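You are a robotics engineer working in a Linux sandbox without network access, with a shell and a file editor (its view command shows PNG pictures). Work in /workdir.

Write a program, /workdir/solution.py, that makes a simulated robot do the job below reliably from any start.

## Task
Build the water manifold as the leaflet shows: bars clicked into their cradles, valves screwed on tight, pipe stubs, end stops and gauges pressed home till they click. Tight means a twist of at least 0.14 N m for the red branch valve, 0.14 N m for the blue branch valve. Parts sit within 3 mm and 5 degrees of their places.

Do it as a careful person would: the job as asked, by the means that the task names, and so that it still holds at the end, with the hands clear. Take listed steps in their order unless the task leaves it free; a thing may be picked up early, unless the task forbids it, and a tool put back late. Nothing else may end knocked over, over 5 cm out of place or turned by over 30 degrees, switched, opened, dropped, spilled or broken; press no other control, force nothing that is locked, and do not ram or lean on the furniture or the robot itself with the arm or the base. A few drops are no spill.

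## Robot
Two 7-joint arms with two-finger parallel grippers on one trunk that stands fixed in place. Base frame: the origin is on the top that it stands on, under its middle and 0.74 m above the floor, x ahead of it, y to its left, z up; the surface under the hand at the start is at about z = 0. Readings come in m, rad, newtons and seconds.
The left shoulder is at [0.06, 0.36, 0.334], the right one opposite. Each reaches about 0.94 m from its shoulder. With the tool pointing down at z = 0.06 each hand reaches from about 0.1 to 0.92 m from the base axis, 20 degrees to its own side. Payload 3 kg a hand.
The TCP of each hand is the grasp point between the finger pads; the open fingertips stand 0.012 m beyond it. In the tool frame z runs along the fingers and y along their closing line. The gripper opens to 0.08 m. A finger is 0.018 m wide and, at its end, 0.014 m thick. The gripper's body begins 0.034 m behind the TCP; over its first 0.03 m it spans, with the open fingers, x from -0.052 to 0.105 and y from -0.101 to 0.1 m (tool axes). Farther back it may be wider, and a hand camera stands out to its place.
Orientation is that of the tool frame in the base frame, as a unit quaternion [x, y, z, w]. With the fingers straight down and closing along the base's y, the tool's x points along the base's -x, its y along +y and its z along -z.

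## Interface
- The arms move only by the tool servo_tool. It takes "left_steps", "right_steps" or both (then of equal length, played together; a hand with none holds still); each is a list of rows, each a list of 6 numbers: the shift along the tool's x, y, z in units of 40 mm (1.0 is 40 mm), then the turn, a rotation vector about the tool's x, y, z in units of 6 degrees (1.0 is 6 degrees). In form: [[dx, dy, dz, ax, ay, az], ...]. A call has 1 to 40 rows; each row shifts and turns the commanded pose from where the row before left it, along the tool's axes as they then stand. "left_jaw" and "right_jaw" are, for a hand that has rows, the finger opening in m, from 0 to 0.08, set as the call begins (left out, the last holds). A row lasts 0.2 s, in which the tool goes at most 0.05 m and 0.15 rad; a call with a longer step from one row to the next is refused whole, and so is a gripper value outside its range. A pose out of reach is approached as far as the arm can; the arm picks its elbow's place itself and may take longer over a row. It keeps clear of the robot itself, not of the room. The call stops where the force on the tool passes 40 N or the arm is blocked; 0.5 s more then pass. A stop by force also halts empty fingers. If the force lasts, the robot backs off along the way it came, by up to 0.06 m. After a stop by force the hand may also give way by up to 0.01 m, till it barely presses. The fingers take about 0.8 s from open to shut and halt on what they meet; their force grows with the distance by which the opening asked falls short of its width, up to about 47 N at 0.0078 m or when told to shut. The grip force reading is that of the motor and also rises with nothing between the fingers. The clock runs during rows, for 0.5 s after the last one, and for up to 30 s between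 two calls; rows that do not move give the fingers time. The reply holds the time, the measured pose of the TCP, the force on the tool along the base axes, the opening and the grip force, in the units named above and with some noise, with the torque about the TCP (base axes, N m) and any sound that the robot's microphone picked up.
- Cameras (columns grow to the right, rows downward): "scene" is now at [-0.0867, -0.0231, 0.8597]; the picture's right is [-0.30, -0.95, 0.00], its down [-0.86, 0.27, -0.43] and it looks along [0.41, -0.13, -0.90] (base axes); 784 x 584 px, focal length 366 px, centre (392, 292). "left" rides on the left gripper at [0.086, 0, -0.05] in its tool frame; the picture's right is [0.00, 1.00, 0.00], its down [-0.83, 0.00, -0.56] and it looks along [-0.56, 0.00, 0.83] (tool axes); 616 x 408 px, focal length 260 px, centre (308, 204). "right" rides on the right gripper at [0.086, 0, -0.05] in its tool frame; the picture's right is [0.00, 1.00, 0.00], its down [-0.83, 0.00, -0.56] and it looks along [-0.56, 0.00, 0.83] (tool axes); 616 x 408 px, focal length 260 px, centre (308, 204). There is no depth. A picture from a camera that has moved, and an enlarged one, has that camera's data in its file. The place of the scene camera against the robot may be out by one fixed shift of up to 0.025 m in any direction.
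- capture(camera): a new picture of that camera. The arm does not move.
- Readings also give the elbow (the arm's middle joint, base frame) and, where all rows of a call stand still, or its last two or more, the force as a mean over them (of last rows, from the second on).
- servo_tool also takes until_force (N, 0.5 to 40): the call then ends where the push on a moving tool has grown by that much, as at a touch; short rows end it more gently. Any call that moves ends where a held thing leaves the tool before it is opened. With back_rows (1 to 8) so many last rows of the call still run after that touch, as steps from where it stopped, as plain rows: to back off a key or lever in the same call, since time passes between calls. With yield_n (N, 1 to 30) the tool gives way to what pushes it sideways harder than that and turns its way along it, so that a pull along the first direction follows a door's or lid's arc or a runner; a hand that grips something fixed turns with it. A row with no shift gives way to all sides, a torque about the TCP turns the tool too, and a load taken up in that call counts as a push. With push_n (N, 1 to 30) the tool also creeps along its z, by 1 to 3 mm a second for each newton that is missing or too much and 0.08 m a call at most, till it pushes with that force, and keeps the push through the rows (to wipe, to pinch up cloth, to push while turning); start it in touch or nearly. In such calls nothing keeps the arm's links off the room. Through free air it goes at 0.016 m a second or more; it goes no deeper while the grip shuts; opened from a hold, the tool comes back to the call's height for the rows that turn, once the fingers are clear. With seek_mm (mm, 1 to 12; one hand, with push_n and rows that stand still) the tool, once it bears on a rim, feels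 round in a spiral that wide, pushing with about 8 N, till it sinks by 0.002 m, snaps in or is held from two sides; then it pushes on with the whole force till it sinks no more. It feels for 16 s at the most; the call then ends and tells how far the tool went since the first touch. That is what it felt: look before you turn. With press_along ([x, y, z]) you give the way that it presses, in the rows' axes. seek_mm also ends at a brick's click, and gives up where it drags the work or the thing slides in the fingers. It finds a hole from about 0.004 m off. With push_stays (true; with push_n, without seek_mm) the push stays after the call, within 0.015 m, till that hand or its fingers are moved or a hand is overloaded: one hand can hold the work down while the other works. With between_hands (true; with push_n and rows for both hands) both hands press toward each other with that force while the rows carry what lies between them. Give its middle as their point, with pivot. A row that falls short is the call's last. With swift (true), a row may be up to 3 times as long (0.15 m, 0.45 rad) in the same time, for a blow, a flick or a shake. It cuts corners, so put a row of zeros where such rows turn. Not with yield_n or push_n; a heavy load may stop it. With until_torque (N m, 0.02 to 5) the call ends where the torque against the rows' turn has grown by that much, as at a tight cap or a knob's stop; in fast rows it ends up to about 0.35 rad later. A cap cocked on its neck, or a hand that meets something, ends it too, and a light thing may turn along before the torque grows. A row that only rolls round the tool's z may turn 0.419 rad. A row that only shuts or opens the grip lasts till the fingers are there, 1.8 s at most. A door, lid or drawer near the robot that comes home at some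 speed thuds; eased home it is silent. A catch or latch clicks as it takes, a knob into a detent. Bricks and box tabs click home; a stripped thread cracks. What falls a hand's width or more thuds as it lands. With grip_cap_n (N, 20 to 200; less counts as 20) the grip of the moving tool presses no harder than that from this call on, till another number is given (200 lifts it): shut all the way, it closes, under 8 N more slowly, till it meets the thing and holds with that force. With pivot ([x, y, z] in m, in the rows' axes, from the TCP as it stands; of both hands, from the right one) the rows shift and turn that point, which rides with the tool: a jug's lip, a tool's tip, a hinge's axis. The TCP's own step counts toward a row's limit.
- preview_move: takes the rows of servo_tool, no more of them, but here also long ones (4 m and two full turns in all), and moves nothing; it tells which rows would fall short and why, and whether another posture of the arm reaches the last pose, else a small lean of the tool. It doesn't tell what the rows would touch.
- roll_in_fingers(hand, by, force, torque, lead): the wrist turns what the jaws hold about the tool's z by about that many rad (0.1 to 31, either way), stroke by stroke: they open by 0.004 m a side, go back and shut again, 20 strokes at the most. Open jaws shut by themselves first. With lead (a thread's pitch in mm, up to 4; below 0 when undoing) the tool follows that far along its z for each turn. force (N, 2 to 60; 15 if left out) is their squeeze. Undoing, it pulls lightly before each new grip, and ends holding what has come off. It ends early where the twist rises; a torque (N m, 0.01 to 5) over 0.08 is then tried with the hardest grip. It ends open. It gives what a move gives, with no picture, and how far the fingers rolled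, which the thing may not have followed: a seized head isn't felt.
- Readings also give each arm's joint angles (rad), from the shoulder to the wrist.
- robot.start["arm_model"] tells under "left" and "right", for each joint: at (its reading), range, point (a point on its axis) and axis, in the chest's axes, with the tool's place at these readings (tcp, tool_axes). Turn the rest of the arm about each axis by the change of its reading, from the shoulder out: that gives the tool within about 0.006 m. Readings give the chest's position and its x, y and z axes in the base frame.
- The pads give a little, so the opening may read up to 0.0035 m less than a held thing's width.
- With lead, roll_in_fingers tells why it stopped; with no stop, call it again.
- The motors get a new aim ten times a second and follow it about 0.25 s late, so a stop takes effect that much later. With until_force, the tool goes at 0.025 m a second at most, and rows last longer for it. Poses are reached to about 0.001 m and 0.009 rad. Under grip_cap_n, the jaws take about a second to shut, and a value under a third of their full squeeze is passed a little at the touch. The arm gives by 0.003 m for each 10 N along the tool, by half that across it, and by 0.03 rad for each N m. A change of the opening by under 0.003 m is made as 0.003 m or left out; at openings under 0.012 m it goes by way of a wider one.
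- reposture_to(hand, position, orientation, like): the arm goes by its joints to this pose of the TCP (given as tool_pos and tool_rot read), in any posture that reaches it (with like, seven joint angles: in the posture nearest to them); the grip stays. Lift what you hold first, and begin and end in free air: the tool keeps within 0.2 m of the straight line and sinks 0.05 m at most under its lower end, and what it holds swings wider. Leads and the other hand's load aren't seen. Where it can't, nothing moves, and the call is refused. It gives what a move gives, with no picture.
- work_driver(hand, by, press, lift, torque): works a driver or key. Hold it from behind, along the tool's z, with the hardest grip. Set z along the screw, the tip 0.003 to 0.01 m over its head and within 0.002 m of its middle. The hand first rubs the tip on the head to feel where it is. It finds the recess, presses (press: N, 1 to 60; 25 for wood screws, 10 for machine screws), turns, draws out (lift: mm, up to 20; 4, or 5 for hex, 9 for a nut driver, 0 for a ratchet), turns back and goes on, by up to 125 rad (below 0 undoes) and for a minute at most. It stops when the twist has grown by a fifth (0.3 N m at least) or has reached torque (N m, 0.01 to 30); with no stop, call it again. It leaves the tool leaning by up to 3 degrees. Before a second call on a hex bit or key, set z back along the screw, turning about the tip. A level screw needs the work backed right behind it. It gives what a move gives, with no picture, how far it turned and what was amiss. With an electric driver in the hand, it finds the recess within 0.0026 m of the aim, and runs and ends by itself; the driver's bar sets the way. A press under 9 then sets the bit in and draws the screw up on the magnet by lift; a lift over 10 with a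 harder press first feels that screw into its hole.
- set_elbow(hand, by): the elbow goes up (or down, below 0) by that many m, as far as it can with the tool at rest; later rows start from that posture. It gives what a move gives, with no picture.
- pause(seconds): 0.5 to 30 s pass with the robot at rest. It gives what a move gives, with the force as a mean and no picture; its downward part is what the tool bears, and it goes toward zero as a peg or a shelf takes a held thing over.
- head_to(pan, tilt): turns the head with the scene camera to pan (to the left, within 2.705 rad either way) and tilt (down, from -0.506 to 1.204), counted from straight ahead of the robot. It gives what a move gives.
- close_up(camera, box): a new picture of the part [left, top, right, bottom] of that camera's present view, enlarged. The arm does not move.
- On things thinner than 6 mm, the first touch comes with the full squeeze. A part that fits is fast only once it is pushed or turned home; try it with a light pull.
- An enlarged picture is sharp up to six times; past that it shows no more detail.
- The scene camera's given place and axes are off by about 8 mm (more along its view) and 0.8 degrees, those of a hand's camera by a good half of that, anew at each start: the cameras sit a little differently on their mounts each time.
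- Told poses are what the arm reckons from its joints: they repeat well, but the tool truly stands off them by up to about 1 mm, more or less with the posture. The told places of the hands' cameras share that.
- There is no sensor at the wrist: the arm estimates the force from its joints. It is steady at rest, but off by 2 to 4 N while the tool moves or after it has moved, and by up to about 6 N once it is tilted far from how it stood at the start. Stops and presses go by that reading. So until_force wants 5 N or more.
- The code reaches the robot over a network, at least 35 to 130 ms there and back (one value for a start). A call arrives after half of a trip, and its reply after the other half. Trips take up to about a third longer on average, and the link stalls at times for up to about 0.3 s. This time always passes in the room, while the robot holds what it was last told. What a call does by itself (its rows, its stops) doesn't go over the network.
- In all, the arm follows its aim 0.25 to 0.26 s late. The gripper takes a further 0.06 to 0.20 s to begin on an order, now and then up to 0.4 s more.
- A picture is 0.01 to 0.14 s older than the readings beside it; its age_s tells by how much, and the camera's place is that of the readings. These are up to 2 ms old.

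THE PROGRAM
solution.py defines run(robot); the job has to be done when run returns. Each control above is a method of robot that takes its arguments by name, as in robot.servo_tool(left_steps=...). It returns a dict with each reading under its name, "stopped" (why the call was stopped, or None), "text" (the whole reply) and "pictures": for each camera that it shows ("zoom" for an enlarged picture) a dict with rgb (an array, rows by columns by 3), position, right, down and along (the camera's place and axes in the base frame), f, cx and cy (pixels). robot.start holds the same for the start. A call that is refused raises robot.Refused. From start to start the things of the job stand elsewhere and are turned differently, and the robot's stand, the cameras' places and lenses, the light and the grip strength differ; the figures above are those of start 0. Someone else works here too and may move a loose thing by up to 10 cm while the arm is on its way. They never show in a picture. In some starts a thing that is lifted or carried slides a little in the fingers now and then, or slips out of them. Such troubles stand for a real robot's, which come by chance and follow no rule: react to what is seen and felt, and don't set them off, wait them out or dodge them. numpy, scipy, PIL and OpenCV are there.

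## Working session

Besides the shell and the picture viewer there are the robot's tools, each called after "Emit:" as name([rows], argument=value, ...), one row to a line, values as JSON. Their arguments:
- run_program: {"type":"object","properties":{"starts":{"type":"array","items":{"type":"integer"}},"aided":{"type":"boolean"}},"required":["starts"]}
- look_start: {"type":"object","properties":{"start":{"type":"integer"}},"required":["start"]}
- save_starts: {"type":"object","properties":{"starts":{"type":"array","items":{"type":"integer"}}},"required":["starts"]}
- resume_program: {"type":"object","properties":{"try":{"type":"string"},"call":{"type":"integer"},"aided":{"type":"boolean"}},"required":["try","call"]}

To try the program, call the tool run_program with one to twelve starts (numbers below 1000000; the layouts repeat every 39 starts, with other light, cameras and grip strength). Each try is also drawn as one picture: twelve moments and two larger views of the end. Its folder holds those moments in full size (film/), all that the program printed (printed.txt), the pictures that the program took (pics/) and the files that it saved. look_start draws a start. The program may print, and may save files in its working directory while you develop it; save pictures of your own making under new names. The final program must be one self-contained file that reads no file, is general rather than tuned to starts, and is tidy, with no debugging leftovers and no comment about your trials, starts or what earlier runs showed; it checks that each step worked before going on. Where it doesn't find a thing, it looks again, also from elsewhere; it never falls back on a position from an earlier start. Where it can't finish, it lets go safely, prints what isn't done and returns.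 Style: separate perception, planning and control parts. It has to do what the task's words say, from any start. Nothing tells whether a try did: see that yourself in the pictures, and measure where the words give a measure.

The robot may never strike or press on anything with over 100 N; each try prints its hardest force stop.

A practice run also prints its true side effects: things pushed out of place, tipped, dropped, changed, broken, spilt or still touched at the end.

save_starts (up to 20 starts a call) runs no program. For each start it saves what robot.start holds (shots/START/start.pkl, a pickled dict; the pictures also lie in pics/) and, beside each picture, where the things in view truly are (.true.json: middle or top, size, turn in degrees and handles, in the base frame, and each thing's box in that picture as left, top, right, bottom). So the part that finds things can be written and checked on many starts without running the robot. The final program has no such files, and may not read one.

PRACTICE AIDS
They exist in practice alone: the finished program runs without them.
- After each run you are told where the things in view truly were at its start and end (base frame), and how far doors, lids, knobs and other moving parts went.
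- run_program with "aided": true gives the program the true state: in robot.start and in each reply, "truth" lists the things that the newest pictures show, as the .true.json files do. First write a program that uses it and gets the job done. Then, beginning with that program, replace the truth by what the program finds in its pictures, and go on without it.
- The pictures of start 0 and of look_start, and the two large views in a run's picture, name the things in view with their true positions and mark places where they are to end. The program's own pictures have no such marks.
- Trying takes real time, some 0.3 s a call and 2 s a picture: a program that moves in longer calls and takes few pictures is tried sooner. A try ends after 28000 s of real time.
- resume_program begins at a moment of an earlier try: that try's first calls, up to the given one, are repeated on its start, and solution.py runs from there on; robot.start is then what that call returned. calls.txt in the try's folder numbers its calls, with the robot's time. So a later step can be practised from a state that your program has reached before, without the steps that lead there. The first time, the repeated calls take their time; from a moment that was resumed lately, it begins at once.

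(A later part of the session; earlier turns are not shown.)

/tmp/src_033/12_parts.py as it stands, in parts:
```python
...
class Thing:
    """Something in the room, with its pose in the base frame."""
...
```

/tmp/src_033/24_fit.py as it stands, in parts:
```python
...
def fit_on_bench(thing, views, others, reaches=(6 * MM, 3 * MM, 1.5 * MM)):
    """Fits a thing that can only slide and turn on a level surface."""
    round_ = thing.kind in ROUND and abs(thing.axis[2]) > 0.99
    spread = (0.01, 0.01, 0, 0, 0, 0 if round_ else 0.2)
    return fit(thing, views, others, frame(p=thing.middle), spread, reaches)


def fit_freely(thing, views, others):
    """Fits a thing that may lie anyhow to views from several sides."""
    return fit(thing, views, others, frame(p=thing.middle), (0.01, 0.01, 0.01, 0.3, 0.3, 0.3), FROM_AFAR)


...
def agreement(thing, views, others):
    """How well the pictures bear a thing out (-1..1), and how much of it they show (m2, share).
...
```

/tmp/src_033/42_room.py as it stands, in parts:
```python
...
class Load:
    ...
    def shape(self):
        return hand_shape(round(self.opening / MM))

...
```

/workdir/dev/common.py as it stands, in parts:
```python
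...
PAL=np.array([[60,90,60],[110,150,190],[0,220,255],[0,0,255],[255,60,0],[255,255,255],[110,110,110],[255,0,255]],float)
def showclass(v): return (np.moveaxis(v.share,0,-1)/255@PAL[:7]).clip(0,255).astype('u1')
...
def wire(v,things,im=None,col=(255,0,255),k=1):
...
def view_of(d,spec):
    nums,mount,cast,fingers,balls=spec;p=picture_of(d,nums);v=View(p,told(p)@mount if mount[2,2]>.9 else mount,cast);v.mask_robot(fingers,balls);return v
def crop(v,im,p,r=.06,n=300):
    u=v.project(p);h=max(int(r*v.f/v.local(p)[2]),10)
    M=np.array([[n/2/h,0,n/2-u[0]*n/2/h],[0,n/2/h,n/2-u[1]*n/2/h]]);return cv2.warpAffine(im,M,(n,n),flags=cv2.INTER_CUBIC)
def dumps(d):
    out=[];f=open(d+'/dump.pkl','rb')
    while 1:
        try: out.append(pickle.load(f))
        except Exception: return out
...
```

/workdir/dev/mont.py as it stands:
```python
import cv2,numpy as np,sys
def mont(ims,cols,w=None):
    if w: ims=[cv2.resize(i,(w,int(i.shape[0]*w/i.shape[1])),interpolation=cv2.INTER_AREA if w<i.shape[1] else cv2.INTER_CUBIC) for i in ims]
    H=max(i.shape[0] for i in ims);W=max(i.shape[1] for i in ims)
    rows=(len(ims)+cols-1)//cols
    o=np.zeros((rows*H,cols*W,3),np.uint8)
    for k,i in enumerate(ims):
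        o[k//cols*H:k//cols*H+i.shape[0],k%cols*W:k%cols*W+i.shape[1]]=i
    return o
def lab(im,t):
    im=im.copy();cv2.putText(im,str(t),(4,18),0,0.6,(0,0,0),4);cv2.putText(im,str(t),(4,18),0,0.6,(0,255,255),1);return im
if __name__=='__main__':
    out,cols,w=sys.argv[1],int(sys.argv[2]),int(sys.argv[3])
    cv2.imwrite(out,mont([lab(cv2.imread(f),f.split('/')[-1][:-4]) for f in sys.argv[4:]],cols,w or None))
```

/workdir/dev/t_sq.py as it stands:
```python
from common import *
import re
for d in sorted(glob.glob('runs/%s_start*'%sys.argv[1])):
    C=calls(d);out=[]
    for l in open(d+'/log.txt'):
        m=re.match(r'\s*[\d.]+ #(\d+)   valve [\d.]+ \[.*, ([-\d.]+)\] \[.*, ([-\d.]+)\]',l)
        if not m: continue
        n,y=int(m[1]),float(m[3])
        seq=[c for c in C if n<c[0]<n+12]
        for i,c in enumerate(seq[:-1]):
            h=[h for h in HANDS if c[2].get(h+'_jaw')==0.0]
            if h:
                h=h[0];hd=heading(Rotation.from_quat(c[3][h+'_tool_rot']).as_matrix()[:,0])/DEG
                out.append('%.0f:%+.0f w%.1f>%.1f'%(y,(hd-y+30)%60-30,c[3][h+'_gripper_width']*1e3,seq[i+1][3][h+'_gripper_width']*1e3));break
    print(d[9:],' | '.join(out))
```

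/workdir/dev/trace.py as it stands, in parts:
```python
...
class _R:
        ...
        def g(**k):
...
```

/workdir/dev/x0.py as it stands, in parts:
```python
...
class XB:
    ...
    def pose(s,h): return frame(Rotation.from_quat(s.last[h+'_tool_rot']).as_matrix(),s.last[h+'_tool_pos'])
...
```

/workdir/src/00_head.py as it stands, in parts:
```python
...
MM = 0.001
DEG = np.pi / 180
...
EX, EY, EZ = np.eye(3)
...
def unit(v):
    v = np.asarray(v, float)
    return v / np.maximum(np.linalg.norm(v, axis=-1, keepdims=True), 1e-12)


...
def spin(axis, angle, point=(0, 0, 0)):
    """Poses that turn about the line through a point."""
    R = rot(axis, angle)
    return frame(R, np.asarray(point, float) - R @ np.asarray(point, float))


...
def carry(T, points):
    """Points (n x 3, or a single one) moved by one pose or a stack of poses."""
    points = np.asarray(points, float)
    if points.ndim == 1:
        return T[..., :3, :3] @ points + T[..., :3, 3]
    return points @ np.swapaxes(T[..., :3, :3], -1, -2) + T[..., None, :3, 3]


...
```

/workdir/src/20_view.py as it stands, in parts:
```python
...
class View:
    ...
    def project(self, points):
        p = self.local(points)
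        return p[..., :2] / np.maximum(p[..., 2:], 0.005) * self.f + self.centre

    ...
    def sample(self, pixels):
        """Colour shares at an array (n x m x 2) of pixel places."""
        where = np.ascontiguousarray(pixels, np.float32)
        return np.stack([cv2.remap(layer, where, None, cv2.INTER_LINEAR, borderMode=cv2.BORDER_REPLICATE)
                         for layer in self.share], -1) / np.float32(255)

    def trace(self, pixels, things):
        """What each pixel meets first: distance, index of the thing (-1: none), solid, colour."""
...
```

```bash
cd /workdir; python3 dev/t_sq.py 034; python3 dev/t_sq.py 033; grep -n "valve" runs/034_start21/log.txt | tail -30; cat dev/cl.py
```

```text
start21 32:-0 w24.6>22.9 | -23:-0 w24.0>23.8 | -5:+0 w23.7>23.7 | -6:+0 w23.0>22.9 | -9:+0 w23.4>23.4 | -102:+0 w23.8>24.0 | -6:+0 w22.9>22.9 | -7:+0 w22.9>24.5 | -23:-0 w23.8>23.8 | -27:+0 w23.7>23.7
start23 40:-0 w23.9>24.8 | -14:+0 w24.8>22.9 | -22:-0 w24.8>22.9 | -22:+0 w24.8>24.8 | -23:+0 w24.4>24.4 | -23:+0 w24.4>24.4 | -23:-0 w24.4>24.4 | -127:+0 w24.8>23.3 | -22:+0 w24.8>24.8 | -0:+0 w24.8>24.8 | -13:+0 w24.4>24.4 | 31:+0 w24.1>24.8 | -19:-0 w24.8>24.8 | 1:-0 w24.8>24.8 | 30:-0 w23.7>23.7
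start24 
start25 48:+0 w23.7>22.9 | 8:+0 w24.7>23.7 | -24:-0 w24.7>22.9 | -23:+0 w24.2>24.2 | -33:-0 w24.4>24.4 | -33:+0 w24.4>24.4 | -32:+0 w24.2>24.2 | -116:+0 w24.7>24.7 | 3:-0 w24.7>24.7 | 0:-0 w24.7>24.7 | -0:+0 w24.2>24.2 | 37:-0 w23.9>24.7 | -16:+0 w24.7>24.7 | 0:+0 w24.7>24.7 | 37:+0 w23.4>23.4
start27 43:+0 w24.1>24.1 | -19:+0 w23.7>24.8 | -19:-0 w22.9>22.9 | 7:-0 w23.7>23.7 | -7:-0 w23.7>23.7 | -99:-0 w24.8>23.7 | -22:+0 w24.8>24.8 | -0:-0 w24.8>24.8 | -13:+0 w24.4>24.4 | 32:+0 w24.1>24.8 | -18:+0 w24.8>24.8 | -0:+0 w24.8>24.8 | 31:-0 w23.7>23.7
start28 40:+0 w24.0>24.0 | -7:+0 w24.0>24.6 | -22:+0 w23.0>23.0 | 7:+0 w23.0>23.0 | -2:+0 w23.4>23.4 | -91:+0 w24.6>23.7 | -22:+0 w24.6>23.0 | -22:+0 w24.6>24.6 | -0:+0 w24.6>24.6 | -0:+0 w24.3>24.3 | 29:+0 w24.0>24.6 | -20:+0 w24.6>24.6 | 0:-0 w24.6>24.6 | 28:-0 w23.7>23.7
start29 46:+0 w23.8>24.2 | -6:-0 w23.7>24.6 | -23:-0 w23.4>24.7 | -19:+0 w23.0>23.0 | -28:-0 w23.3>23.3 | -100:+0 w24.7>22.9 | -21:-0 w24.7>24.7 | 1:+0 w24.7>24.7 | -16:+0 w24.3>24.3 | 27:+0 w24.1>24.7 | -17:+0 w24.7>24.7 | 0:-0 w24.7>24.7 | 27:+0 w23.7>23.7
start34 40:+0 w24.7>24.7 | -0:+0 w23.8>23.8 | -0:+0 w23.5>23.5 | -0:+0 w23.5>23.5 | -0:+0 w23.5>23.5 | -96:-0 w23.6>24.3 | -9:-0 w24.0>24.0 | -1:+0 w23.8>23.8 | -8:-0 w23.6>23.6 | 20:-0 w24.0>24.0 | -8:+0 w24.0>23.0 | -9:+0 w24.0>23.0 | -8:+0 w24.0>24.0 | 20:+0 w23.6>23.6
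start35 46:+0 w24.1>24.1 | -12:-0 w24.1>24.4 | -23:+0 w22.9>22.9 | 8:+0 w24.1>24.1 | -10:-0 w23.3>23.3 | -96:+0 w24.8>22.9 | -22:-0 w24.8>24.8 | 1:-0 w24.8>24.8 | -14:+0 w24.4>24.4 | 28:+0 w23.7>24.8 | -14:-0 w24.8>24.8 | -1:+0 w24.8>24.8 | 31:-0 w23.7>23.7
start7 51:-0 w23.0>24.5 | -28:+0 w23.8>24.7 | -21:-0 w23.0>23.0 | 8:-0 w23.0>23.0 | -1:-0 w23.4>23.4 | 2:-0 w23.4>23.4 | 6:+0 w23.4>23.4 | -102:+0 w24.7>23.8 | -22:+0 w24.7>23.0 | -22:-0 w24.7>24.7 | -0:-0 w24.7>24.7 | -15:-0 w24.3>24.3 | 26:-0 w23.9>24.7 | -18:-0 w24.7>24.7 | -0:+0 w24.7>24.7 | 26:-0 w23.6>23.6
start0 2:+0 w24.6>24.6 | 0:+0 w24.6>24.6 | 10:+0 w24.6>24.6 | -0:+0 w24.6>24.6 | -3:+0 w24.6>24.6 | 2:+0 w23.8>23.0
start1 2:+0 w23.8>23.8 | 2:+0 w24.8>24.8 | -0:+0 w24.8>24.8
start10 -5:+0 w23.8>23.8 | 2:+0 w24.6>24.6 | -18:-0 w24.6>24.6
start13 5:-0 w23.8>23.8 | 7:+0 w24.7>24.7 | 1:+0 w24.7>24.7
start15 -3:+0 w24.8>24.8 | -2:+0 w24.8>24.8 | 1:+0 w24.8>24.8
start17 -3:-0 w24.6>24.6 | 0:+0 w24.6>24.6 | 2:+0 w24.6>24.6
start18 -2:-0 w23.8>23.5 | 10:-0 w24.6>24.6 | 3:-0 w24.6>24.6
start2 2:+0 w24.8>24.8 | -3:-0 w24.8>24.8 | 3:+0 w23.8>23.8
start20 -3:+0 w24.6>24.6 | -1:+0 w24.6>24.6 | 0:+0 w24.6>24.6
start21 2:-0 w23.7>22.9 | 0:+0 w23.8>23.7 | -1:+0 w23.8>23.8 | 2:+0 w23.8>23.8 | -1:+0 w23.8>22.9 | 3:-0 w24.0>24.0
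start22 -1:+0 w24.0>24.0 | 7:+0 w24.7>24.7 | 2:+0 w24.7>24.7
start6 6:-0 w24.7>24.7 | 5:+0 w24.7>24.7 | 3:+0 w23.9>23.0
323:1913.0 #1277   update new [('end stop', [506.9, -304.8, 12.5], np.float64(1.0))] gone [('blue valve', [520.2, -318.7, 14.0])]
326:1920.6 #1284   update new [('blue valve', [519.4, -317.5, 14.0], np.float64(0.0))] gone [('end stop', [505.9, -305.0, 12.5])]
327:1920.6 #1284 PLAN blue valve 5s right carry blue valve [519.4, -317.5, 14.0] w 24.5 lean [28.0, 62.0] to [522.1, -313.4, 59.4] cost 77.4
328:1933.9 #1289   update new [] gone [('blue valve', [520.2, -319.5, 14.0])]
331:1941.6 #1296   update new [('blue valve', [519.7, -317.4, 14.0], np.float64(0.0))] gone []
332:1941.6 #1296 PLAN blue valve 5s right carry blue valve [519.7, -317.4, 14.0] w 37.0 lean [30.0, 60.0] to [522.2, -319.0, 28.1] cost 78.0
333:1954.5 #1301   update new [('end stop', [505.3, -304.7, 12.5], np.float64(1.0))] gone [('blue valve', [520.0, -318.7, 14.0])]
336:1962.1 #1308   update new [('blue valve', [519.7, -317.4, 14.0], np.float64(0.0))] gone [('end stop', [505.4, -305.3, 12.5])]
337:1962.1 #1308 PLAN blue valve 5s right carry blue valve [519.7, -317.4, 14.0] w 24.5 lean [28.0, 62.0] to [522.1, -313.4, 59.4] cost 80.4
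338:1975.3 #1313   update new [] gone [('blue valve', [520.1, -318.9, 14.0])]
341:1982.8 #1320   update new [('blue valve', [519.4, -317.6, 14.0], np.float64(0.0))] gone []
342:1982.8 #1320 PLAN blue valve 5s right carry blue valve [519.4, -317.6, 14.0] w 37.0 lean [30.0, 60.0] to [522.2, -319.0, 28.1] cost 81.0
343:1996.0 #1325   update new [('end stop', [505.7, -303.3, 12.5], np.float64(1.0))] gone [('blue valve', [519.9, -318.5, 14.0])]
346:2003.9 #1332   update new [('blue valve', [519.8, -317.6, 14.0], np.float64(0.0))] gone [('end stop', [506.4, -305.3, 12.5])]
347:2003.9 #1332 PLAN blue valve 5s right carry blue valve [519.8, -317.6, 14.0] w 24.5 lean [28.0, 62.0] to [522.1, -313.4, 59.4] cost 83.4
348:2017.3 #1337   update new [] gone [('blue valve', [520.0, -319.0, 14.0])]
351:2025.1 #1344   update new [('blue valve', [519.4, -317.4, 14.0], np.float64(0.0))] gone []
352:2025.1 #1344 PLAN blue valve 5s right carry blue valve [519.4, -317.4, 14.0] w 37.0 lean [30.0, 60.0] to [522.2, -319.0, 28.1] cost 84.0
353:2038.3 #1349   update new [('end stop', [504.5, -303.9, 12.5], np.float64(1.0))] gone [('blue valve', [519.7, -318.4, 14.0])]
356:2045.9 #1356   update new [('blue valve', [519.3, -317.6, 14.0], np.float64(0.0))] gone [('end stop', [506.0, -305.2, 12.5])]
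357:2045.9 #1356 PLAN blue valve 5s right carry blue valve [519.3, -317.6, 14.0] w 24.5 lean [28.0, 62.0] to [522.1, -313.4, 59.4] cost 86.4
358:2058.9 #1361   update new [] gone [('blue valve', [520.3, -319.3, 14.0])]
361:2066.5 #1368   update new [('blue valve', [519.7, -318.0, 14.0], np.float64(0.0))] gone []
362:2066.5 #1368 PLAN blue valve 5s right carry blue valve [519.7, -318.0, 14.0] w 37.0 lean [30.0, 60.0] to [522.2, -319.0, 28.1] cost 87.0
363:2079.8 #1373   update new [('end stop', [506.3, -302.5, 12.5], np.float64(1.0))] gone [('blue valve', [519.7, -318.7, 14.0])]
366:2087.3 #1380   update new [('blue valve', [519.3, -316.8, 14.0], np.float64(0.0))] gone [('end stop', [506.1, -304.4, 12.5])]
367:2087.3 #1380 PLAN blue valve 5s right carry blue valve [519.3, -316.8, 14.0] w 24.5 lean [28.0, 62.0] to [522.1, -313.4, 59.4] cost 89.3
368:2100.3 #1385   update new [] gone [('blue valve', [520.0, -319.0, 14.0])]
371:2107.8 #1392   update new [('blue valve', [519.7, -317.5, 14.0], np.float64(0.0))] gone []
372:2113.7 #1395 END ['blue valve'] real 2407 cpu 458
import sys,pickle,numpy as np
from scipy.spatial.transform import Rotation as R
f=open('/workdir/runs/%s_start%s/calls.pkl'%(sys.argv[1],sys.argv[2]),'rb');a,b=map(int,sys.argv[3:5])
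while 1:
    try: n,name,k,r=pickle.load(f)
    except Exception: break
    if a<=n<=b:
        h=k.get('hand') or ('left' if 'left_steps' in k else 'right' if 'right_steps' in k else None)
        if h is None: continue
        Rm=R.from_quat(r[h+'_tool_rot']).as_matrix();rows=np.array(k.get(h+'_steps',[[0]*6]));mv=Rm@rows[:,:3].sum(0)*40
        o={x.split('_')[-1] if 'jaw' in x else x:round(y,3) for x,y in k.items() if isinstance(y,(int,float))}
        print(n,'%.1f'%r['t'],name[:3],'mv',mv.round(1),'rz %.0f'%(rows[:,5].sum()*6),o or '','->',(np.array(r[h+'_tool_pos'])*1e3).round(1),'F',np.round(r.get(h+'_mean force',r[h+'_force']),0),'M',np.round(r[h+'_moment'],2),'w%.1f'%(r[h+'_gripper_width']*1e3),r.get('heard') or '','STOP' if r['stopped'] else '')
```

```bash
cd /workdir; cat src/46_grasp.py src/44_station.py; tail -30 runs/034_start21/log.txt | cut -c1-220
```

```text
# ======================================================================================
# Planning: ways to take hold
# ======================================================================================

# How high on a part's axis the TCP lies when it takes the part from above, and the width there.
TOP_GRIPS = {"bar": (41.5 * MM, 20 * MM), "valve": (57 * MM, 24.5 * MM), "short stub": (60 * MM, 16 * MM),
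             "long stub": (90 * MM, 16 * MM), "end stop": (18 * MM, 24.8 * MM), "gauge": (33 * MM, 42 * MM)}
LEANS = np.array([0, 15, -15, 30, -30, 45]) * DEG
RIGHTING_LEANS = np.array([44, 39, 48, -28, -23, -31]) * DEG
TIP_GAP = 2.2 * MM  # the fingertips keep this far above what a thing rests on


@dataclass
class Grasp:
    """A tool pose in which a hand takes a thing as it rests."""
    tool: np.ndarray
    width: float
    cost: float
    lifts: bool = True  # if not, it is only good for sliding the thing
    hold: np.ndarray = None  # the thing's pose in the tool's frame, once the pads have squared it

    @property
    def opening(self):
        return min(self.width + 13 * MM, 80 * MM)


def standing(thing):
    return bool(thing.axis[2] > 0.9)


def finger_reach(lean):
    """How far the fingertips of a leaning hand stand below its TCP, and beside it."""
    c, s = np.cos(lean), abs(np.sin(lean))
    return 12 * MM * c + 9 * MM * s, 12 * MM * s + 9 * MM * c


def grasp_at(place, floor, yaw, lean, width, cost):
    """A grasp with the hand leant toward the yaw (which lifts its camera) and its fingertips above a floor."""
    height = max(place[2], floor + finger_reach(lean)[0] + TIP_GAP)
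    return Grasp(frame(pointing_down(yaw) @ rot(EY, lean), (*place[:2], height)), width, cost)


def grasps_from_above(thing, floor):
    """Grasps of the upper end of a thing that stands on either end."""
    height, width = TOP_GRIPS[thing.kind]
    leans, cost = LEANS, 0.0
    if thing.kind == "bar":
        floor, cost = floor + BAR_TOP - 0.5 * MM, 3.0
    elif not standing(thing):
        height, width = 5 * MM, 30 * MM if thing.kind == "valve" else 24.8 * MM
        leans = np.r_[LEANS, 50 * DEG, 58 * DEG]
    place = carry(thing.pose, height * EZ)
    return [grasp_at(place, floor, yaw, lean, width, cost + 5 * abs(lean)) for lean in leans for yaw in ALL_ROUND]


def grasps_across(thing, floor, place, width, direction, cost):
    """Grasps whose fingers close square to a direction."""
    return [grasp_at(carry(thing.pose, place), floor, heading(direction) + turn, lean, width, cost + 5 * abs(lean))
            for turn in (0, np.pi) for lean in LEANS]


def righting_grasps(thing, floor):
    """Grasps of a lying thing's top end, leant so that a quarter turn of the hand stands it up."""
    height, width = TOP_GRIPS[thing.kind]
    found = []
    for lean in RIGHTING_LEANS:
        beside = finger_reach(lean)[1]
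        along = {"bar": BAR_TOP + 2 * MM + beside, "valve": 45.8 * MM + beside, "end stop": 22 * MM}.get(thing.kind, height)
        found.append(grasp_at(carry(thing.pose, along * EZ), floor, heading(thing.axis) + np.pi * (lean < 0), lean,
                              width, 4 * abs(lean - (44 if lean > 0 else -28) * DEG) + (lean < 0)))
    return found


def bar_grasps(bar, floor):
    found = grasps_from_above(bar, floor) if standing(bar) else righting_grasps(bar, floor)
    for x in np.array([0, 20, -20, 40, -40, 55, -55, 80, -80, 103, -103]) * MM:
        from_stud = abs((x + STUD_PITCH / 2) % STUD_PITCH - STUD_PITCH / 2)
        width = STUD_TOP if from_stud < 12 * MM and not standing(bar) else BAR_TOP
        place = (x, 0, 18 * MM if standing(bar) else width / 2)
        if standing(bar) or not 5 * MM < from_stud < 22 * MM:
            for grasp in grasps_across(bar, floor, place, width, bar.pose[:3, 0], min(abs(x) / 0.028, 2.5) ** 2):
                grasp.lifts = abs(x) < 0.06
                found.append(grasp)
    return found


def lying_grasps(thing, floor):
    height, width = TOP_GRIPS[thing.kind]
    length = thing.shape.corners[:, 2].max()
    found = righting_grasps(thing, floor)
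    place = (0, 0, height if thing.kind in ("valve", "gauge") else length / 2)
    found += grasps_across(thing, floor, place, width, thing.axis, 1)
    if thing.kind == "valve":
        found += grasps_across(thing, floor, (0, 0, 1.5 * MM), 31 * MM, thing.axis, 2)
        if abs(thing.pose[2, 0]) < 0.3:
            found += grasps_across(thing, floor, (5.6 * MM, 0, 28 * MM), 37 * MM, thing.axis, 1)
    sideways = np.cross(thing.axis, EZ)
    for aside in (0, 4 * MM, -4 * MM) if length < 72 * MM else ():
        place = length / 2 * EZ + aside * sideways @ thing.pose[:3, :3]
        found += grasps_across(thing, floor, place, length, sideways, 1.5 + 200 * abs(aside))
    return found


def grasps(thing):
    """All the ways to take a thing, whatever stands round it."""
    ways = bar_grasps if thing.kind == "bar" else grasps_from_above if abs(thing.axis[2]) > 0.8 else lying_grasps
    found = ways(thing, thing.points[:, 2].min())
    for grasp in found:
        hold = inverse(grasp.tool) @ thing.pose
        axis = hold[:3, 2]
        grasp.hold = turn_onto(axis, axis * (EY if abs(axis[1]) > 0.7 else 1 - EY)) @ hold
    return found


# ======================================================================================
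# Planning: where a hand can work
# ======================================================================================

@dataclass
class Station:
    """A tool pose to work at, the posture there, and the one from which the hand comes straight down."""
    hand: str
    tool: np.ndarray
    lift: float
    low: np.ndarray
    posture: np.ndarray
    cost: float

    @property
    def hover(self):
        return raised(self.tool, self.lift)


def crowding(room, tools, load, lift, least=1.4 * MM):
    """What it costs to bring the hand down to these poses past the things; inf where it can't."""
    cost = np.zeros(len(tools))
    for height in np.r_[0, np.arange(0.02, lift + 0.019, 0.02)]:
        ok = np.flatnonzero(np.isfinite(cost))
        if len(ok):
            free, over_bench = room.hand_clearance(raised(tools[ok], height), load)
            tight = np.where((free > least) & (over_bench > 1.2 * MM), 5 * np.exp(-(free - 2 * MM) / (4 * MM)), np.inf)
            cost[ok] = np.maximum(cost[ok], tight)
    return cost


def stations(room, tools, load, lift, now):
    """The best station for each tool pose, or None; `now` is the arm's present posture."""
    arm, best = room.arm, [None] * len(tools)
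    costs = crowding(room, tools, load, lift)
    usable = np.flatnonzero(np.isfinite(costs))
    if not len(usable):
        return best
    index, q = arm.postures(tools[usable])
    keep = arm.margin(q) > 0.03
    index, q = usable[index[keep]], q[keep]
    travel = 0.03 * ((q - now) ** 2 @ (2, 2, 2, 1, 1, 1, 0.3))
    order = np.lexsort((arm.strain(q) + travel, index))
    index, q, travel = index[order], q[order], travel[order]
    rank = np.arange(len(index)) - np.searchsorted(index, index)
    for first, last in ((0, 2), (2, 8), (8, 32)):
        chosen = np.flatnonzero((rank >= first) & (rank < last) & np.array([b is None for b in best])[index])
        posture, worst = q[chosen], np.zeros(len(chosen))
        for height in np.linspace(0, lift, int(lift / 0.03) + 2):
            if not len(chosen):
                break
            posture, reached = arm.follow(posture, raised(tools[index[chosen]], height))
            free = room.link_clearance(posture, load)
            worst = np.maximum(worst, arm.strain(posture) + 3 * np.exp(-np.maximum(free, 0) / (10 * MM)))
            ok = reached & (arm.margin(posture) > 0.02) & (free > 0)
            chosen, posture, worst = chosen[ok], posture[ok], worst[ok]
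        for k, low, high, cost in zip(index[chosen], q[chosen], posture, worst + travel[chosen] + costs[index[chosen]]):
            if best[k] is None or cost < best[k].cost:
                best[k] = Station(arm.hand, tools[k], lift, low, high, cost)
    return best


def cheapest(options):
    return min((o for o in options if o is not None), key=lambda o: o.cost, default=None)
1996.0 #1325   update new [('end stop', [505.7, -303.3, 12.5], np.float64(1.0))] gone [('blue valve', [519.9, -318.5, 14.0])]
1996.0 #1325   approach None
1996.0 #1325 LOOK_OVER [519.9, -318.5, 14.0]
2003.9 #1332   update new [('blue valve', [519.8, -317.6, 14.0], np.float64(0.0))] gone [('end stop', [506.4, -305.3, 12.5])]
2003.9 #1332 PLAN blue valve 5s right carry blue valve [519.8, -317.6, 14.0] w 24.5 lean [28.0, 62.0] to [522.1, -313.4, 59.4] cost 83.4
2017.3 #1337   update new [] gone [('blue valve', [520.0, -319.0, 14.0])]
2017.3 #1337   approach None
2017.3 #1337 LOOK_OVER [520.0, -319.0, 14.0]
2025.1 #1344   update new [('blue valve', [519.4, -317.4, 14.0], np.float64(0.0))] gone []
2025.1 #1344 PLAN blue valve 5s right carry blue valve [519.4, -317.4, 14.0] w 37.0 lean [30.0, 60.0] to [522.2, -319.0, 28.1] cost 84.0
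2038.3 #1349   update new [('end stop', [504.5, -303.9, 12.5], np.float64(1.0))] gone [('blue valve', [519.7, -318.4, 14.0])]
2038.3 #1349   approach None
2038.3 #1349 LOOK_OVER [519.7, -318.4, 14.0]
2045.9 #1356   update new [('blue valve', [519.3, -317.6, 14.0], np.float64(0.0))] gone [('end stop', [506.0, -305.2, 12.5])]
2045.9 #1356 PLAN blue valve 5s right carry blue valve [519.3, -317.6, 14.0] w 24.5 lean [28.0, 62.0] to [522.1, -313.4, 59.4] cost 86.4
2058.9 #1361   update new [] gone [('blue valve', [520.3, -319.3, 14.0])]
2058.9 #1361   approach None
2058.9 #1361 LOOK_OVER [520.3, -319.3, 14.0]
2066.5 #1368   update new [('blue valve', [519.7, -318.0, 14.0], np.float64(0.0))] gone []
2066.5 #1368 PLAN blue valve 5s right carry blue valve [519.7, -318.0, 14.0] w 37.0 lean [30.0, 60.0] to [522.2, -319.0, 28.1] cost 87.0
2079.8 #1373   update new [('end stop', [506.3, -302.5, 12.5], np.float64(1.0))] gone [('blue valve', [519.7, -318.7, 14.0])]
2079.8 #1373   approach None
2079.8 #1373 LOOK_OVER [519.7, -318.7, 14.0]
2087.3 #1380   update new [('blue valve', [519.3, -316.8, 14.0], np.float64(0.0))] gone [('end stop', [506.1, -304.4, 12.5])]
2087.3 #1380 PLAN blue valve 5s right carry blue valve [519.3, -316.8, 14.0] w 24.5 lean [28.0, 62.0] to [522.1, -313.4, 59.4] cost 89.3
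2100.3 #1385   update new [] gone [('blue valve', [520.0, -319.0, 14.0])]
2100.3 #1385   approach None
2100.3 #1385 LOOK_OVER [520.0, -319.0, 14.0]
2107.8 #1392   update new [('blue valve', [519.7, -317.5, 14.0], np.float64(0.0))] gone []
2113.7 #1395 END ['blue valve'] real 2407 cpu 458
```

```bash
cd /workdir; cat > dev/t_ap.py <<'EOF'
from common import *
# replay approach updates: python3 dev/t_ap.py RUN START n...
d='runs/%s_start%s'%(sys.argv[1],sys.argv[2]);ims=[]
for tag,n,specs,things,extra in dumps(d):
    if tag=='update' and str(n) in sys.argv[3:]:
        views=[view_of(d,s) for s in specs];things=[Thing(*t) for t in things]
        t=min(things,key=lambda t:np.linalg.norm(t.middle-extra[0]));v=views[0]
        print(n,t,t.middle,t.pose[2,:3],'steep',unit(v.eye-t.middle)[2],agreement(t,views,things))
        a=crop(v,wire(v,[t]),t.middle,.05,400);b=crop(v,showclass(v),t.middle,.05,400);c=crop(v,np.ascontiguousarray(v.rgb[...,::-1]),t.middle,.05,400)
        print(fit_on_bench(t,views,things),agreement(t,views,things))
        ims.append(np.hstack([c,a,b]))
cv2.imwrite('v/ap.png',np.vstack(ims))
EOF
python3 dev/t_ap.py 034 21 1325 1337; cp v/ap.png v/ap1.png; python3 dev/t_ap.py 034 24 267 281;python3 -c "
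import cv2,numpy as np
cv2.imwrite('v/ap.png',cv2.resize(np.vstack([cv2.imread('v/ap1.png'),cv2.imread('v/ap.png')]),None,fx=.7,fy=.7))"
```

```text
1325 blue valve [ 0.519 -0.318  0.014] [-0.  1.  0.] steep 0.554794044918625 (np.float64(0.2621069691674103), np.float64(0.001798866415292723), np.float64(1.0))
0.6204379562043796 (np.float64(0.23667051744608336), np.float64(0.0018682698526092233), np.float64(1.0))
1337 blue valve [ 0.52  -0.318  0.014] [-0.  1.  0.] steep 0.47984212669715226 (np.float64(0.06177684699788296), np.float64(0.001684117655700977), np.float64(1.0))
0.5131578947368421 (np.float64(0.015092534310973947), np.float64(0.0016696323142435018), np.float64(1.0))
267 blue valve [ 0.291 -0.706  0.014] [-0.  1.  0.] steep 0.4984580249324845 (np.float64(0.12957700611407466), np.float64(0.0017042621393177269), np.float64(1.0))
0.6167400881057269 (np.float64(0.10029732671557284), np.float64(0.0016917592582242741), np.float64(1.0))
281 blue valve [ 0.29  -0.706  0.014] [-0.  1.  0.] steep 0.5004377189433652 (np.float64(0.15006435539887766), np.float64(0.0017164678998069904), np.float64(1.0))
0.5789473684210527 (np.float64(0.12438581336736171), np.float64(0.0016983159671392345), np.float64(1.0))
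```

View /workdir/v/ap.png

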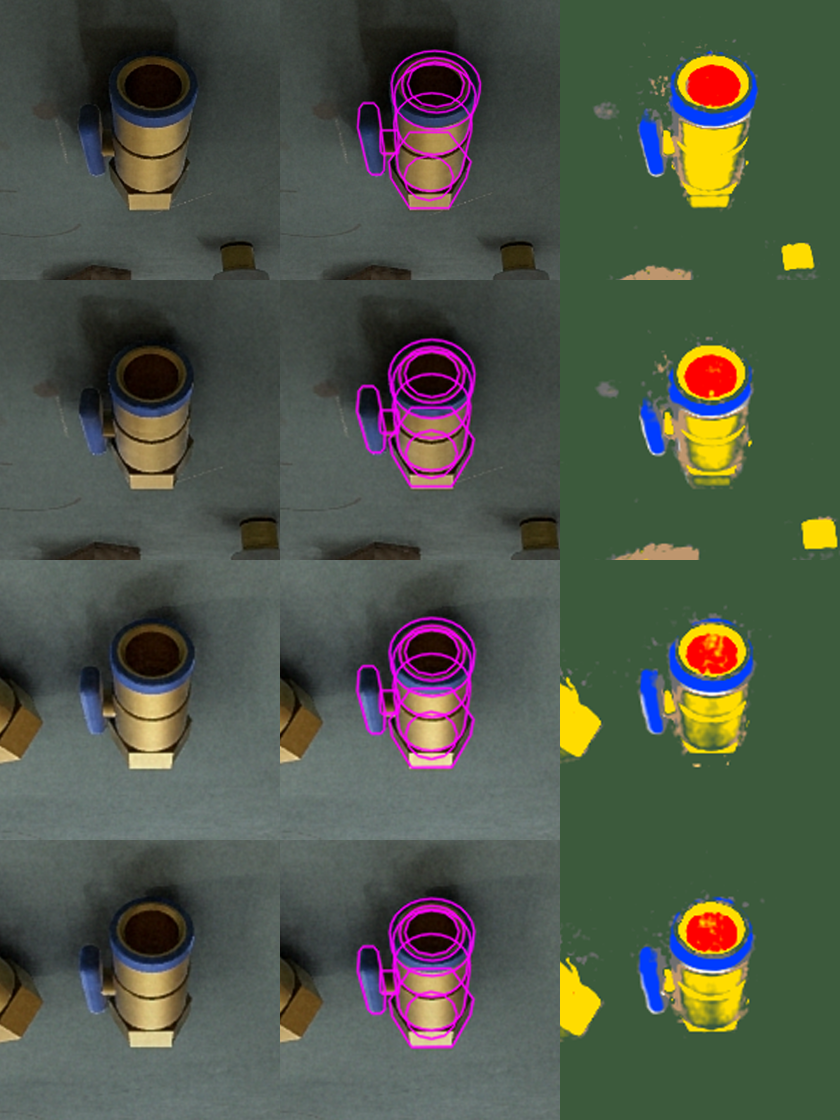

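```bash
cd /workdir; cat > dev/t_ap2.py <<'EOF'
from common import *
d='runs/%s_start%s'%(sys.argv[1],sys.argv[2]);ims=[]
for tag,n,specs,things,extra in dumps(d):
    if tag=='update' and str(n) in sys.argv[3:]:
        views=[view_of(d,s) for s in specs];things=[Thing(*t) for t in things]
        t=min(things,key=lambda t:np.linalg.norm(t.middle-extra[0]));v=views[0];p=t.pose
        for tilt in (0,1,1.8,2.5,4):
            t.pose=spin(unit(np.cross(EZ,p[:3,2])),tilt*DEG,carry(p,14*MM*EZ))@p
            s=fit_on_bench(t,views,things);print(n,tilt,'%.2f %.2f'%(s,agreement(t,views,things)[0]),(t.middle-carry(p,t.shape.middle))*1e3)
        t.pose=p;s=fit_freely(t,views,things);print(' free %.2f %.2f'%(s,agreement(t,views,things)[0]),(t.middle-carry(p,t.shape.middle))*1e3,t.pose[2,:3])
        ims.append(crop(v,wire(v,[t],k=1),t.middle,.04,500))
cv2.imwrite('v/ap.png',np.hstack(ims))
EOF
python3 dev/t_ap2.py 034 21 1325 1337;python3 dev/t_ap2.py 034 24 267 281; python3 - <<'EOF'
import json,glob
for s in (21,24):
  for f in glob.glob('/workdir/shots/%d/pics/*scene.true.json'%s):
    for t in json.load(open(f))['things']:
        if 'valve' in t['name']: print({k:v for k,v in t.items() if k!='box'})
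EOF
```

```text
1325 0 0.62 0.24 [ 0.423 -0.956  0.   ]
1325 1 0.62 0.23 [-0.005 -0.39  -0.263]
1325 1.8 0.63 0.24 [-0.476  0.204 -0.474]
1325 2.5 0.63 0.23 [-0.653  0.738 -0.658]
1325 4 0.58 0.18 [-1.027  1.635 -1.052]
 free 0.55 0.23 [-0.24  -0.02  -0.698] [ 0.022  1.    -0.01 ]
1337 0 0.51 0.02 [ 0.212 -1.339  0.   ]
1337 1 0.51 0.02 [-0.432 -0.449 -0.263]
1337 1.8 0.48 0.00 [-0.928  0.228 -0.474]
1337 2.5 0.48 -0.01 [-1.286  0.781 -0.658]
1337 4 0.46 -0.07 [-1.828  1.827 -1.052]
 free 0.49 0.09 [ 0.881  0.039 -1.841] [0.23  0.97  0.077]
267 0 0.62 0.10 [ 0.954 -0.753  0.   ]
267 1 0.60 0.10 [ 0.07  -0.768 -0.263]
267 1.8 0.59 0.08 [-0.734 -0.784 -0.474]
267 2.5 0.59 0.04 [-1.48  -0.845 -0.658]
267 4 0.57 -0.00 [-3.052 -0.868 -1.052]
 free 0.66 0.20 [-0.546  0.851 -2.91 ] [0.185 0.979 0.085]
281 0 0.58 0.12 [ 2.014 -0.692  0.   ]
281 1 0.56 0.11 [ 1.067 -0.671 -0.263]
281 1.8 0.57 0.09 [ 0.259 -0.666 -0.474]
281 2.5 0.57 0.08 [-0.471 -0.626 -0.658]
281 4 0.54 0.09 [-1.9   -0.153 -1.052]
 free 0.72 0.24 [-0.814  1.085 -3.623] [0.21  0.975 0.079]
{'name': 'red branch valve', 'centre': [0.46, 0.261, 0.014], 'size': [0.028, 0.04, 0.058], 'yaw': -57.0, 'tilt': 91, 'foot_top_z': [-0.001, 0.028]}
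{'name': 'red branch valve', 'centre': [0.297, 0.551, 0.029], 'size': [0.028, 0.04, 0.058], 'yaw': -122.0, 'tilt': 0, 'foot_top_z': [0.0, 0.058]}
{'name': 'red branch valve', 'centre': [0.341, 0.727, 0.014], 'size': [0.028, 0.04, 0.058], 'yaw': 38.0, 'tilt': 91, 'foot_top_z': [-0.001, 0.028]}
{'name': 'blue branch valve', 'centre': [0.142, 0.167, 0.014], 'size': [0.028, 0.04, 0.058], 'yaw': -104.0, 'tilt': 91, 'foot_top_z': [-0.001, 0.028]}
{'name': 'blue branch valve', 'centre': [0.526, -0.189, 0.014], 'size': [0.028, 0.04, 0.058], 'yaw': -161.0, 'tilt': 91, 'foot_top_z': [-0.001, 0.028]}
{'name': 'red branch valve', 'centre': [0.168, -0.208, 0.014], 'size': [0.028, 0.04, 0.058], 'yaw': 105.0, 'tilt': 91, 'foot_top_z': [-0.001, 0.028]}
{'name': 'red branch valve', 'centre': [0.624, -0.012, 0.014], 'size': [0.028, 0.04, 0.058], 'yaw': 67.0, 'tilt': 91, 'foot_top_z': [-0.001, 0.028]}
{'name': 'red branch valve', 'centre': [0.211, 0.213, 0.014], 'size': [0.028, 0.04, 0.058], 'yaw': 3.0, 'tilt': 91, 'foot_top_z': [-0.001, 0.028]}
{'name': 'blue branch valve', 'centre': [0.417, -0.41, 0.014], 'size': [0.028, 0.04, 0.058], 'yaw': -76.0, 'tilt': 92, 'foot_top_z': [-0.003, 0.03]}
{'name': 'blue branch valve', 'centre': [0.29, -0.706, 0.014], 'size': [0.028, 0.04, 0.058], 'yaw': -2.0, 'tilt': 91, 'foot_top_z': [-0.001, 0.028]}
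```

```bash
cd /workdir; cat > dev/t_ap3.py <<'EOF'
from common import *
d='runs/%s_start%s'%(sys.argv[1],sys.argv[2]);ims=[]
for tag,n,specs,things,extra in dumps(d):
    if tag=='update' and str(n) in sys.argv[3:]:
        views=[view_of(d,s) for s in specs];things=[Thing(*t) for t in things]
        t=min(things,key=lambda t:np.linalg.norm(t.middle-extra[0]));v=views[0];p=t.pose
        t.pose=spin(unit(np.cross(EZ,p[:3,2])),1*DEG,carry(p,14*MM*EZ))@p
        s=fit_on_bench(t,views,things)
        k=6;im=cv2.resize(np.ascontiguousarray(v.rgb[...,::-1]),None,fx=k,fy=k,interpolation=cv2.INTER_CUBIC);im=(255*(im/255)**.6).astype('u1')
        im2=wire(v,[t],im.copy(),k=k);u=((v.project(t.middle)+.5)*k).astype(int);h=300
        ims+=[i[u[1]-h:u[1]+h,u[0]-h:u[0]+h] for i in(im,im2)]
cv2.imwrite('v/ap.png',np.hstack(ims))
EOF
python3 dev/t_ap3.py 034 24 281
```

```text
(no output)
```

View /workdir/v/ap.png

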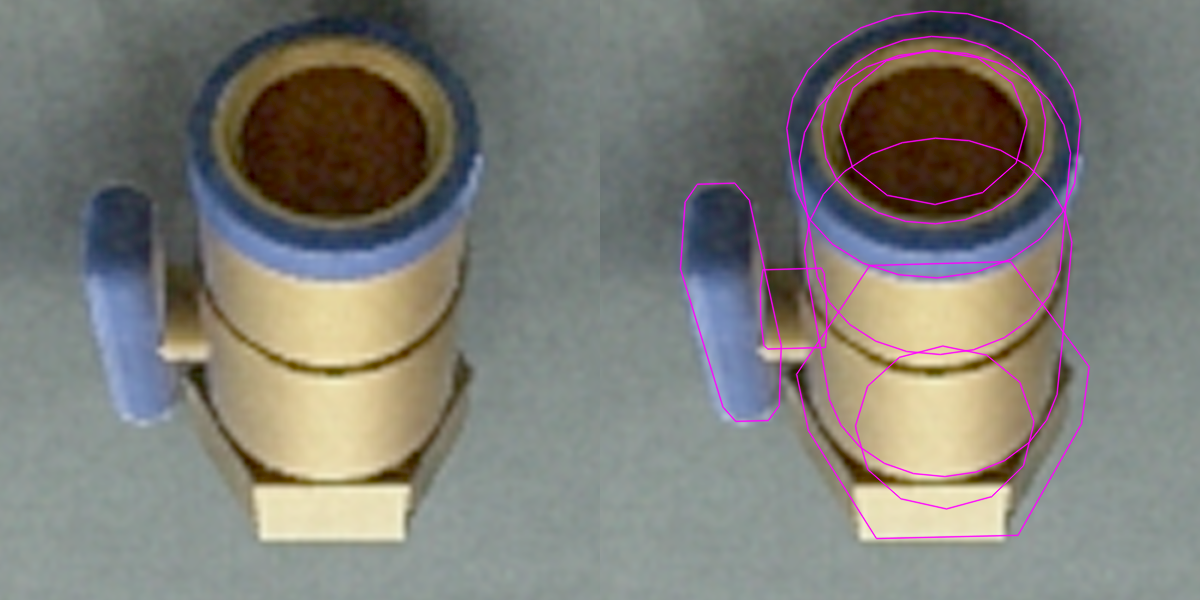

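```bash
cd /workdir; cat > dev/t_ap4.py <<'EOF'
from common import *
d='runs/%s_start%s'%(sys.argv[1],sys.argv[2]);ims=[]
for tag,n,specs,things,extra in dumps(d):
    if tag=='update' and str(n) in sys.argv[3:]:
        views=[view_of(d,s) for s in specs];things=[Thing(*t) for t in things]
        t=min(things,key=lambda t:np.linalg.norm(t.middle-extra[0]));v=views[0];p=t.pose
        s=fit_on_bench(t,views,things)
        u=v.project(t.middle).astype(int);g=np.stack(np.meshgrid(np.arange(u[0]-50,u[0]+50),np.arange(u[1]-50,u[1]+50)),-1).reshape(-1,2).astype(float)
        dep,o,so,c=v.trace(g,[t]);sh=v.sample(g[None])[0]
        for k in set(so): print(k,c[so==k][0],(so==k).sum(),sh[so==k].mean(0).round(2))
        print(specs[0][2],agreement(t,views,things),agreement(t,views,[]))
        ims+=[cv2.resize(i,None,fx=5,fy=5,interpolation=0) for i in (PAL[c].reshape(100,100,3).astype('u1'),showclass(v)[u[1]-50:u[1]+50,u[0]-50:u[0]+50])]
cv2.imwrite('v/ap.png',np.hstack(ims))
EOF
python3 dev/t_ap4.py 034 24 281
```

```text
0 2 558 [0.73 0.12 0.15 0.   0.   0.   0.01]
1 2 810 [0.38 0.08 0.53 0.   0.   0.   0.01]
2 2 487 [0.12 0.16 0.61 0.   0.   0.05 0.07]
3 4 867 [0.33 0.02 0.02 0.   0.44 0.02 0.16]
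4 2 294 [0.05 0.02 0.75 0.18 0.   0.   0.  ]
5 7 608 [0.   0.   0.26 0.74 0.   0.   0.  ]
7 2 122 [0.1  0.29 0.48 0.   0.   0.   0.13]
8 4 444 [0.06 0.01 0.   0.   0.69 0.03 0.22]
-1 0 5810 [0.97 0.   0.   0.   0.   0.   0.02]
-0.015139563679695128 (np.float64(0.12438581336736171), np.float64(0.0016983159671392345), np.float64(1.0)) (np.float64(0.12438581336736171), np.float64(0.0016983159671392345), np.float64(1.0))
```

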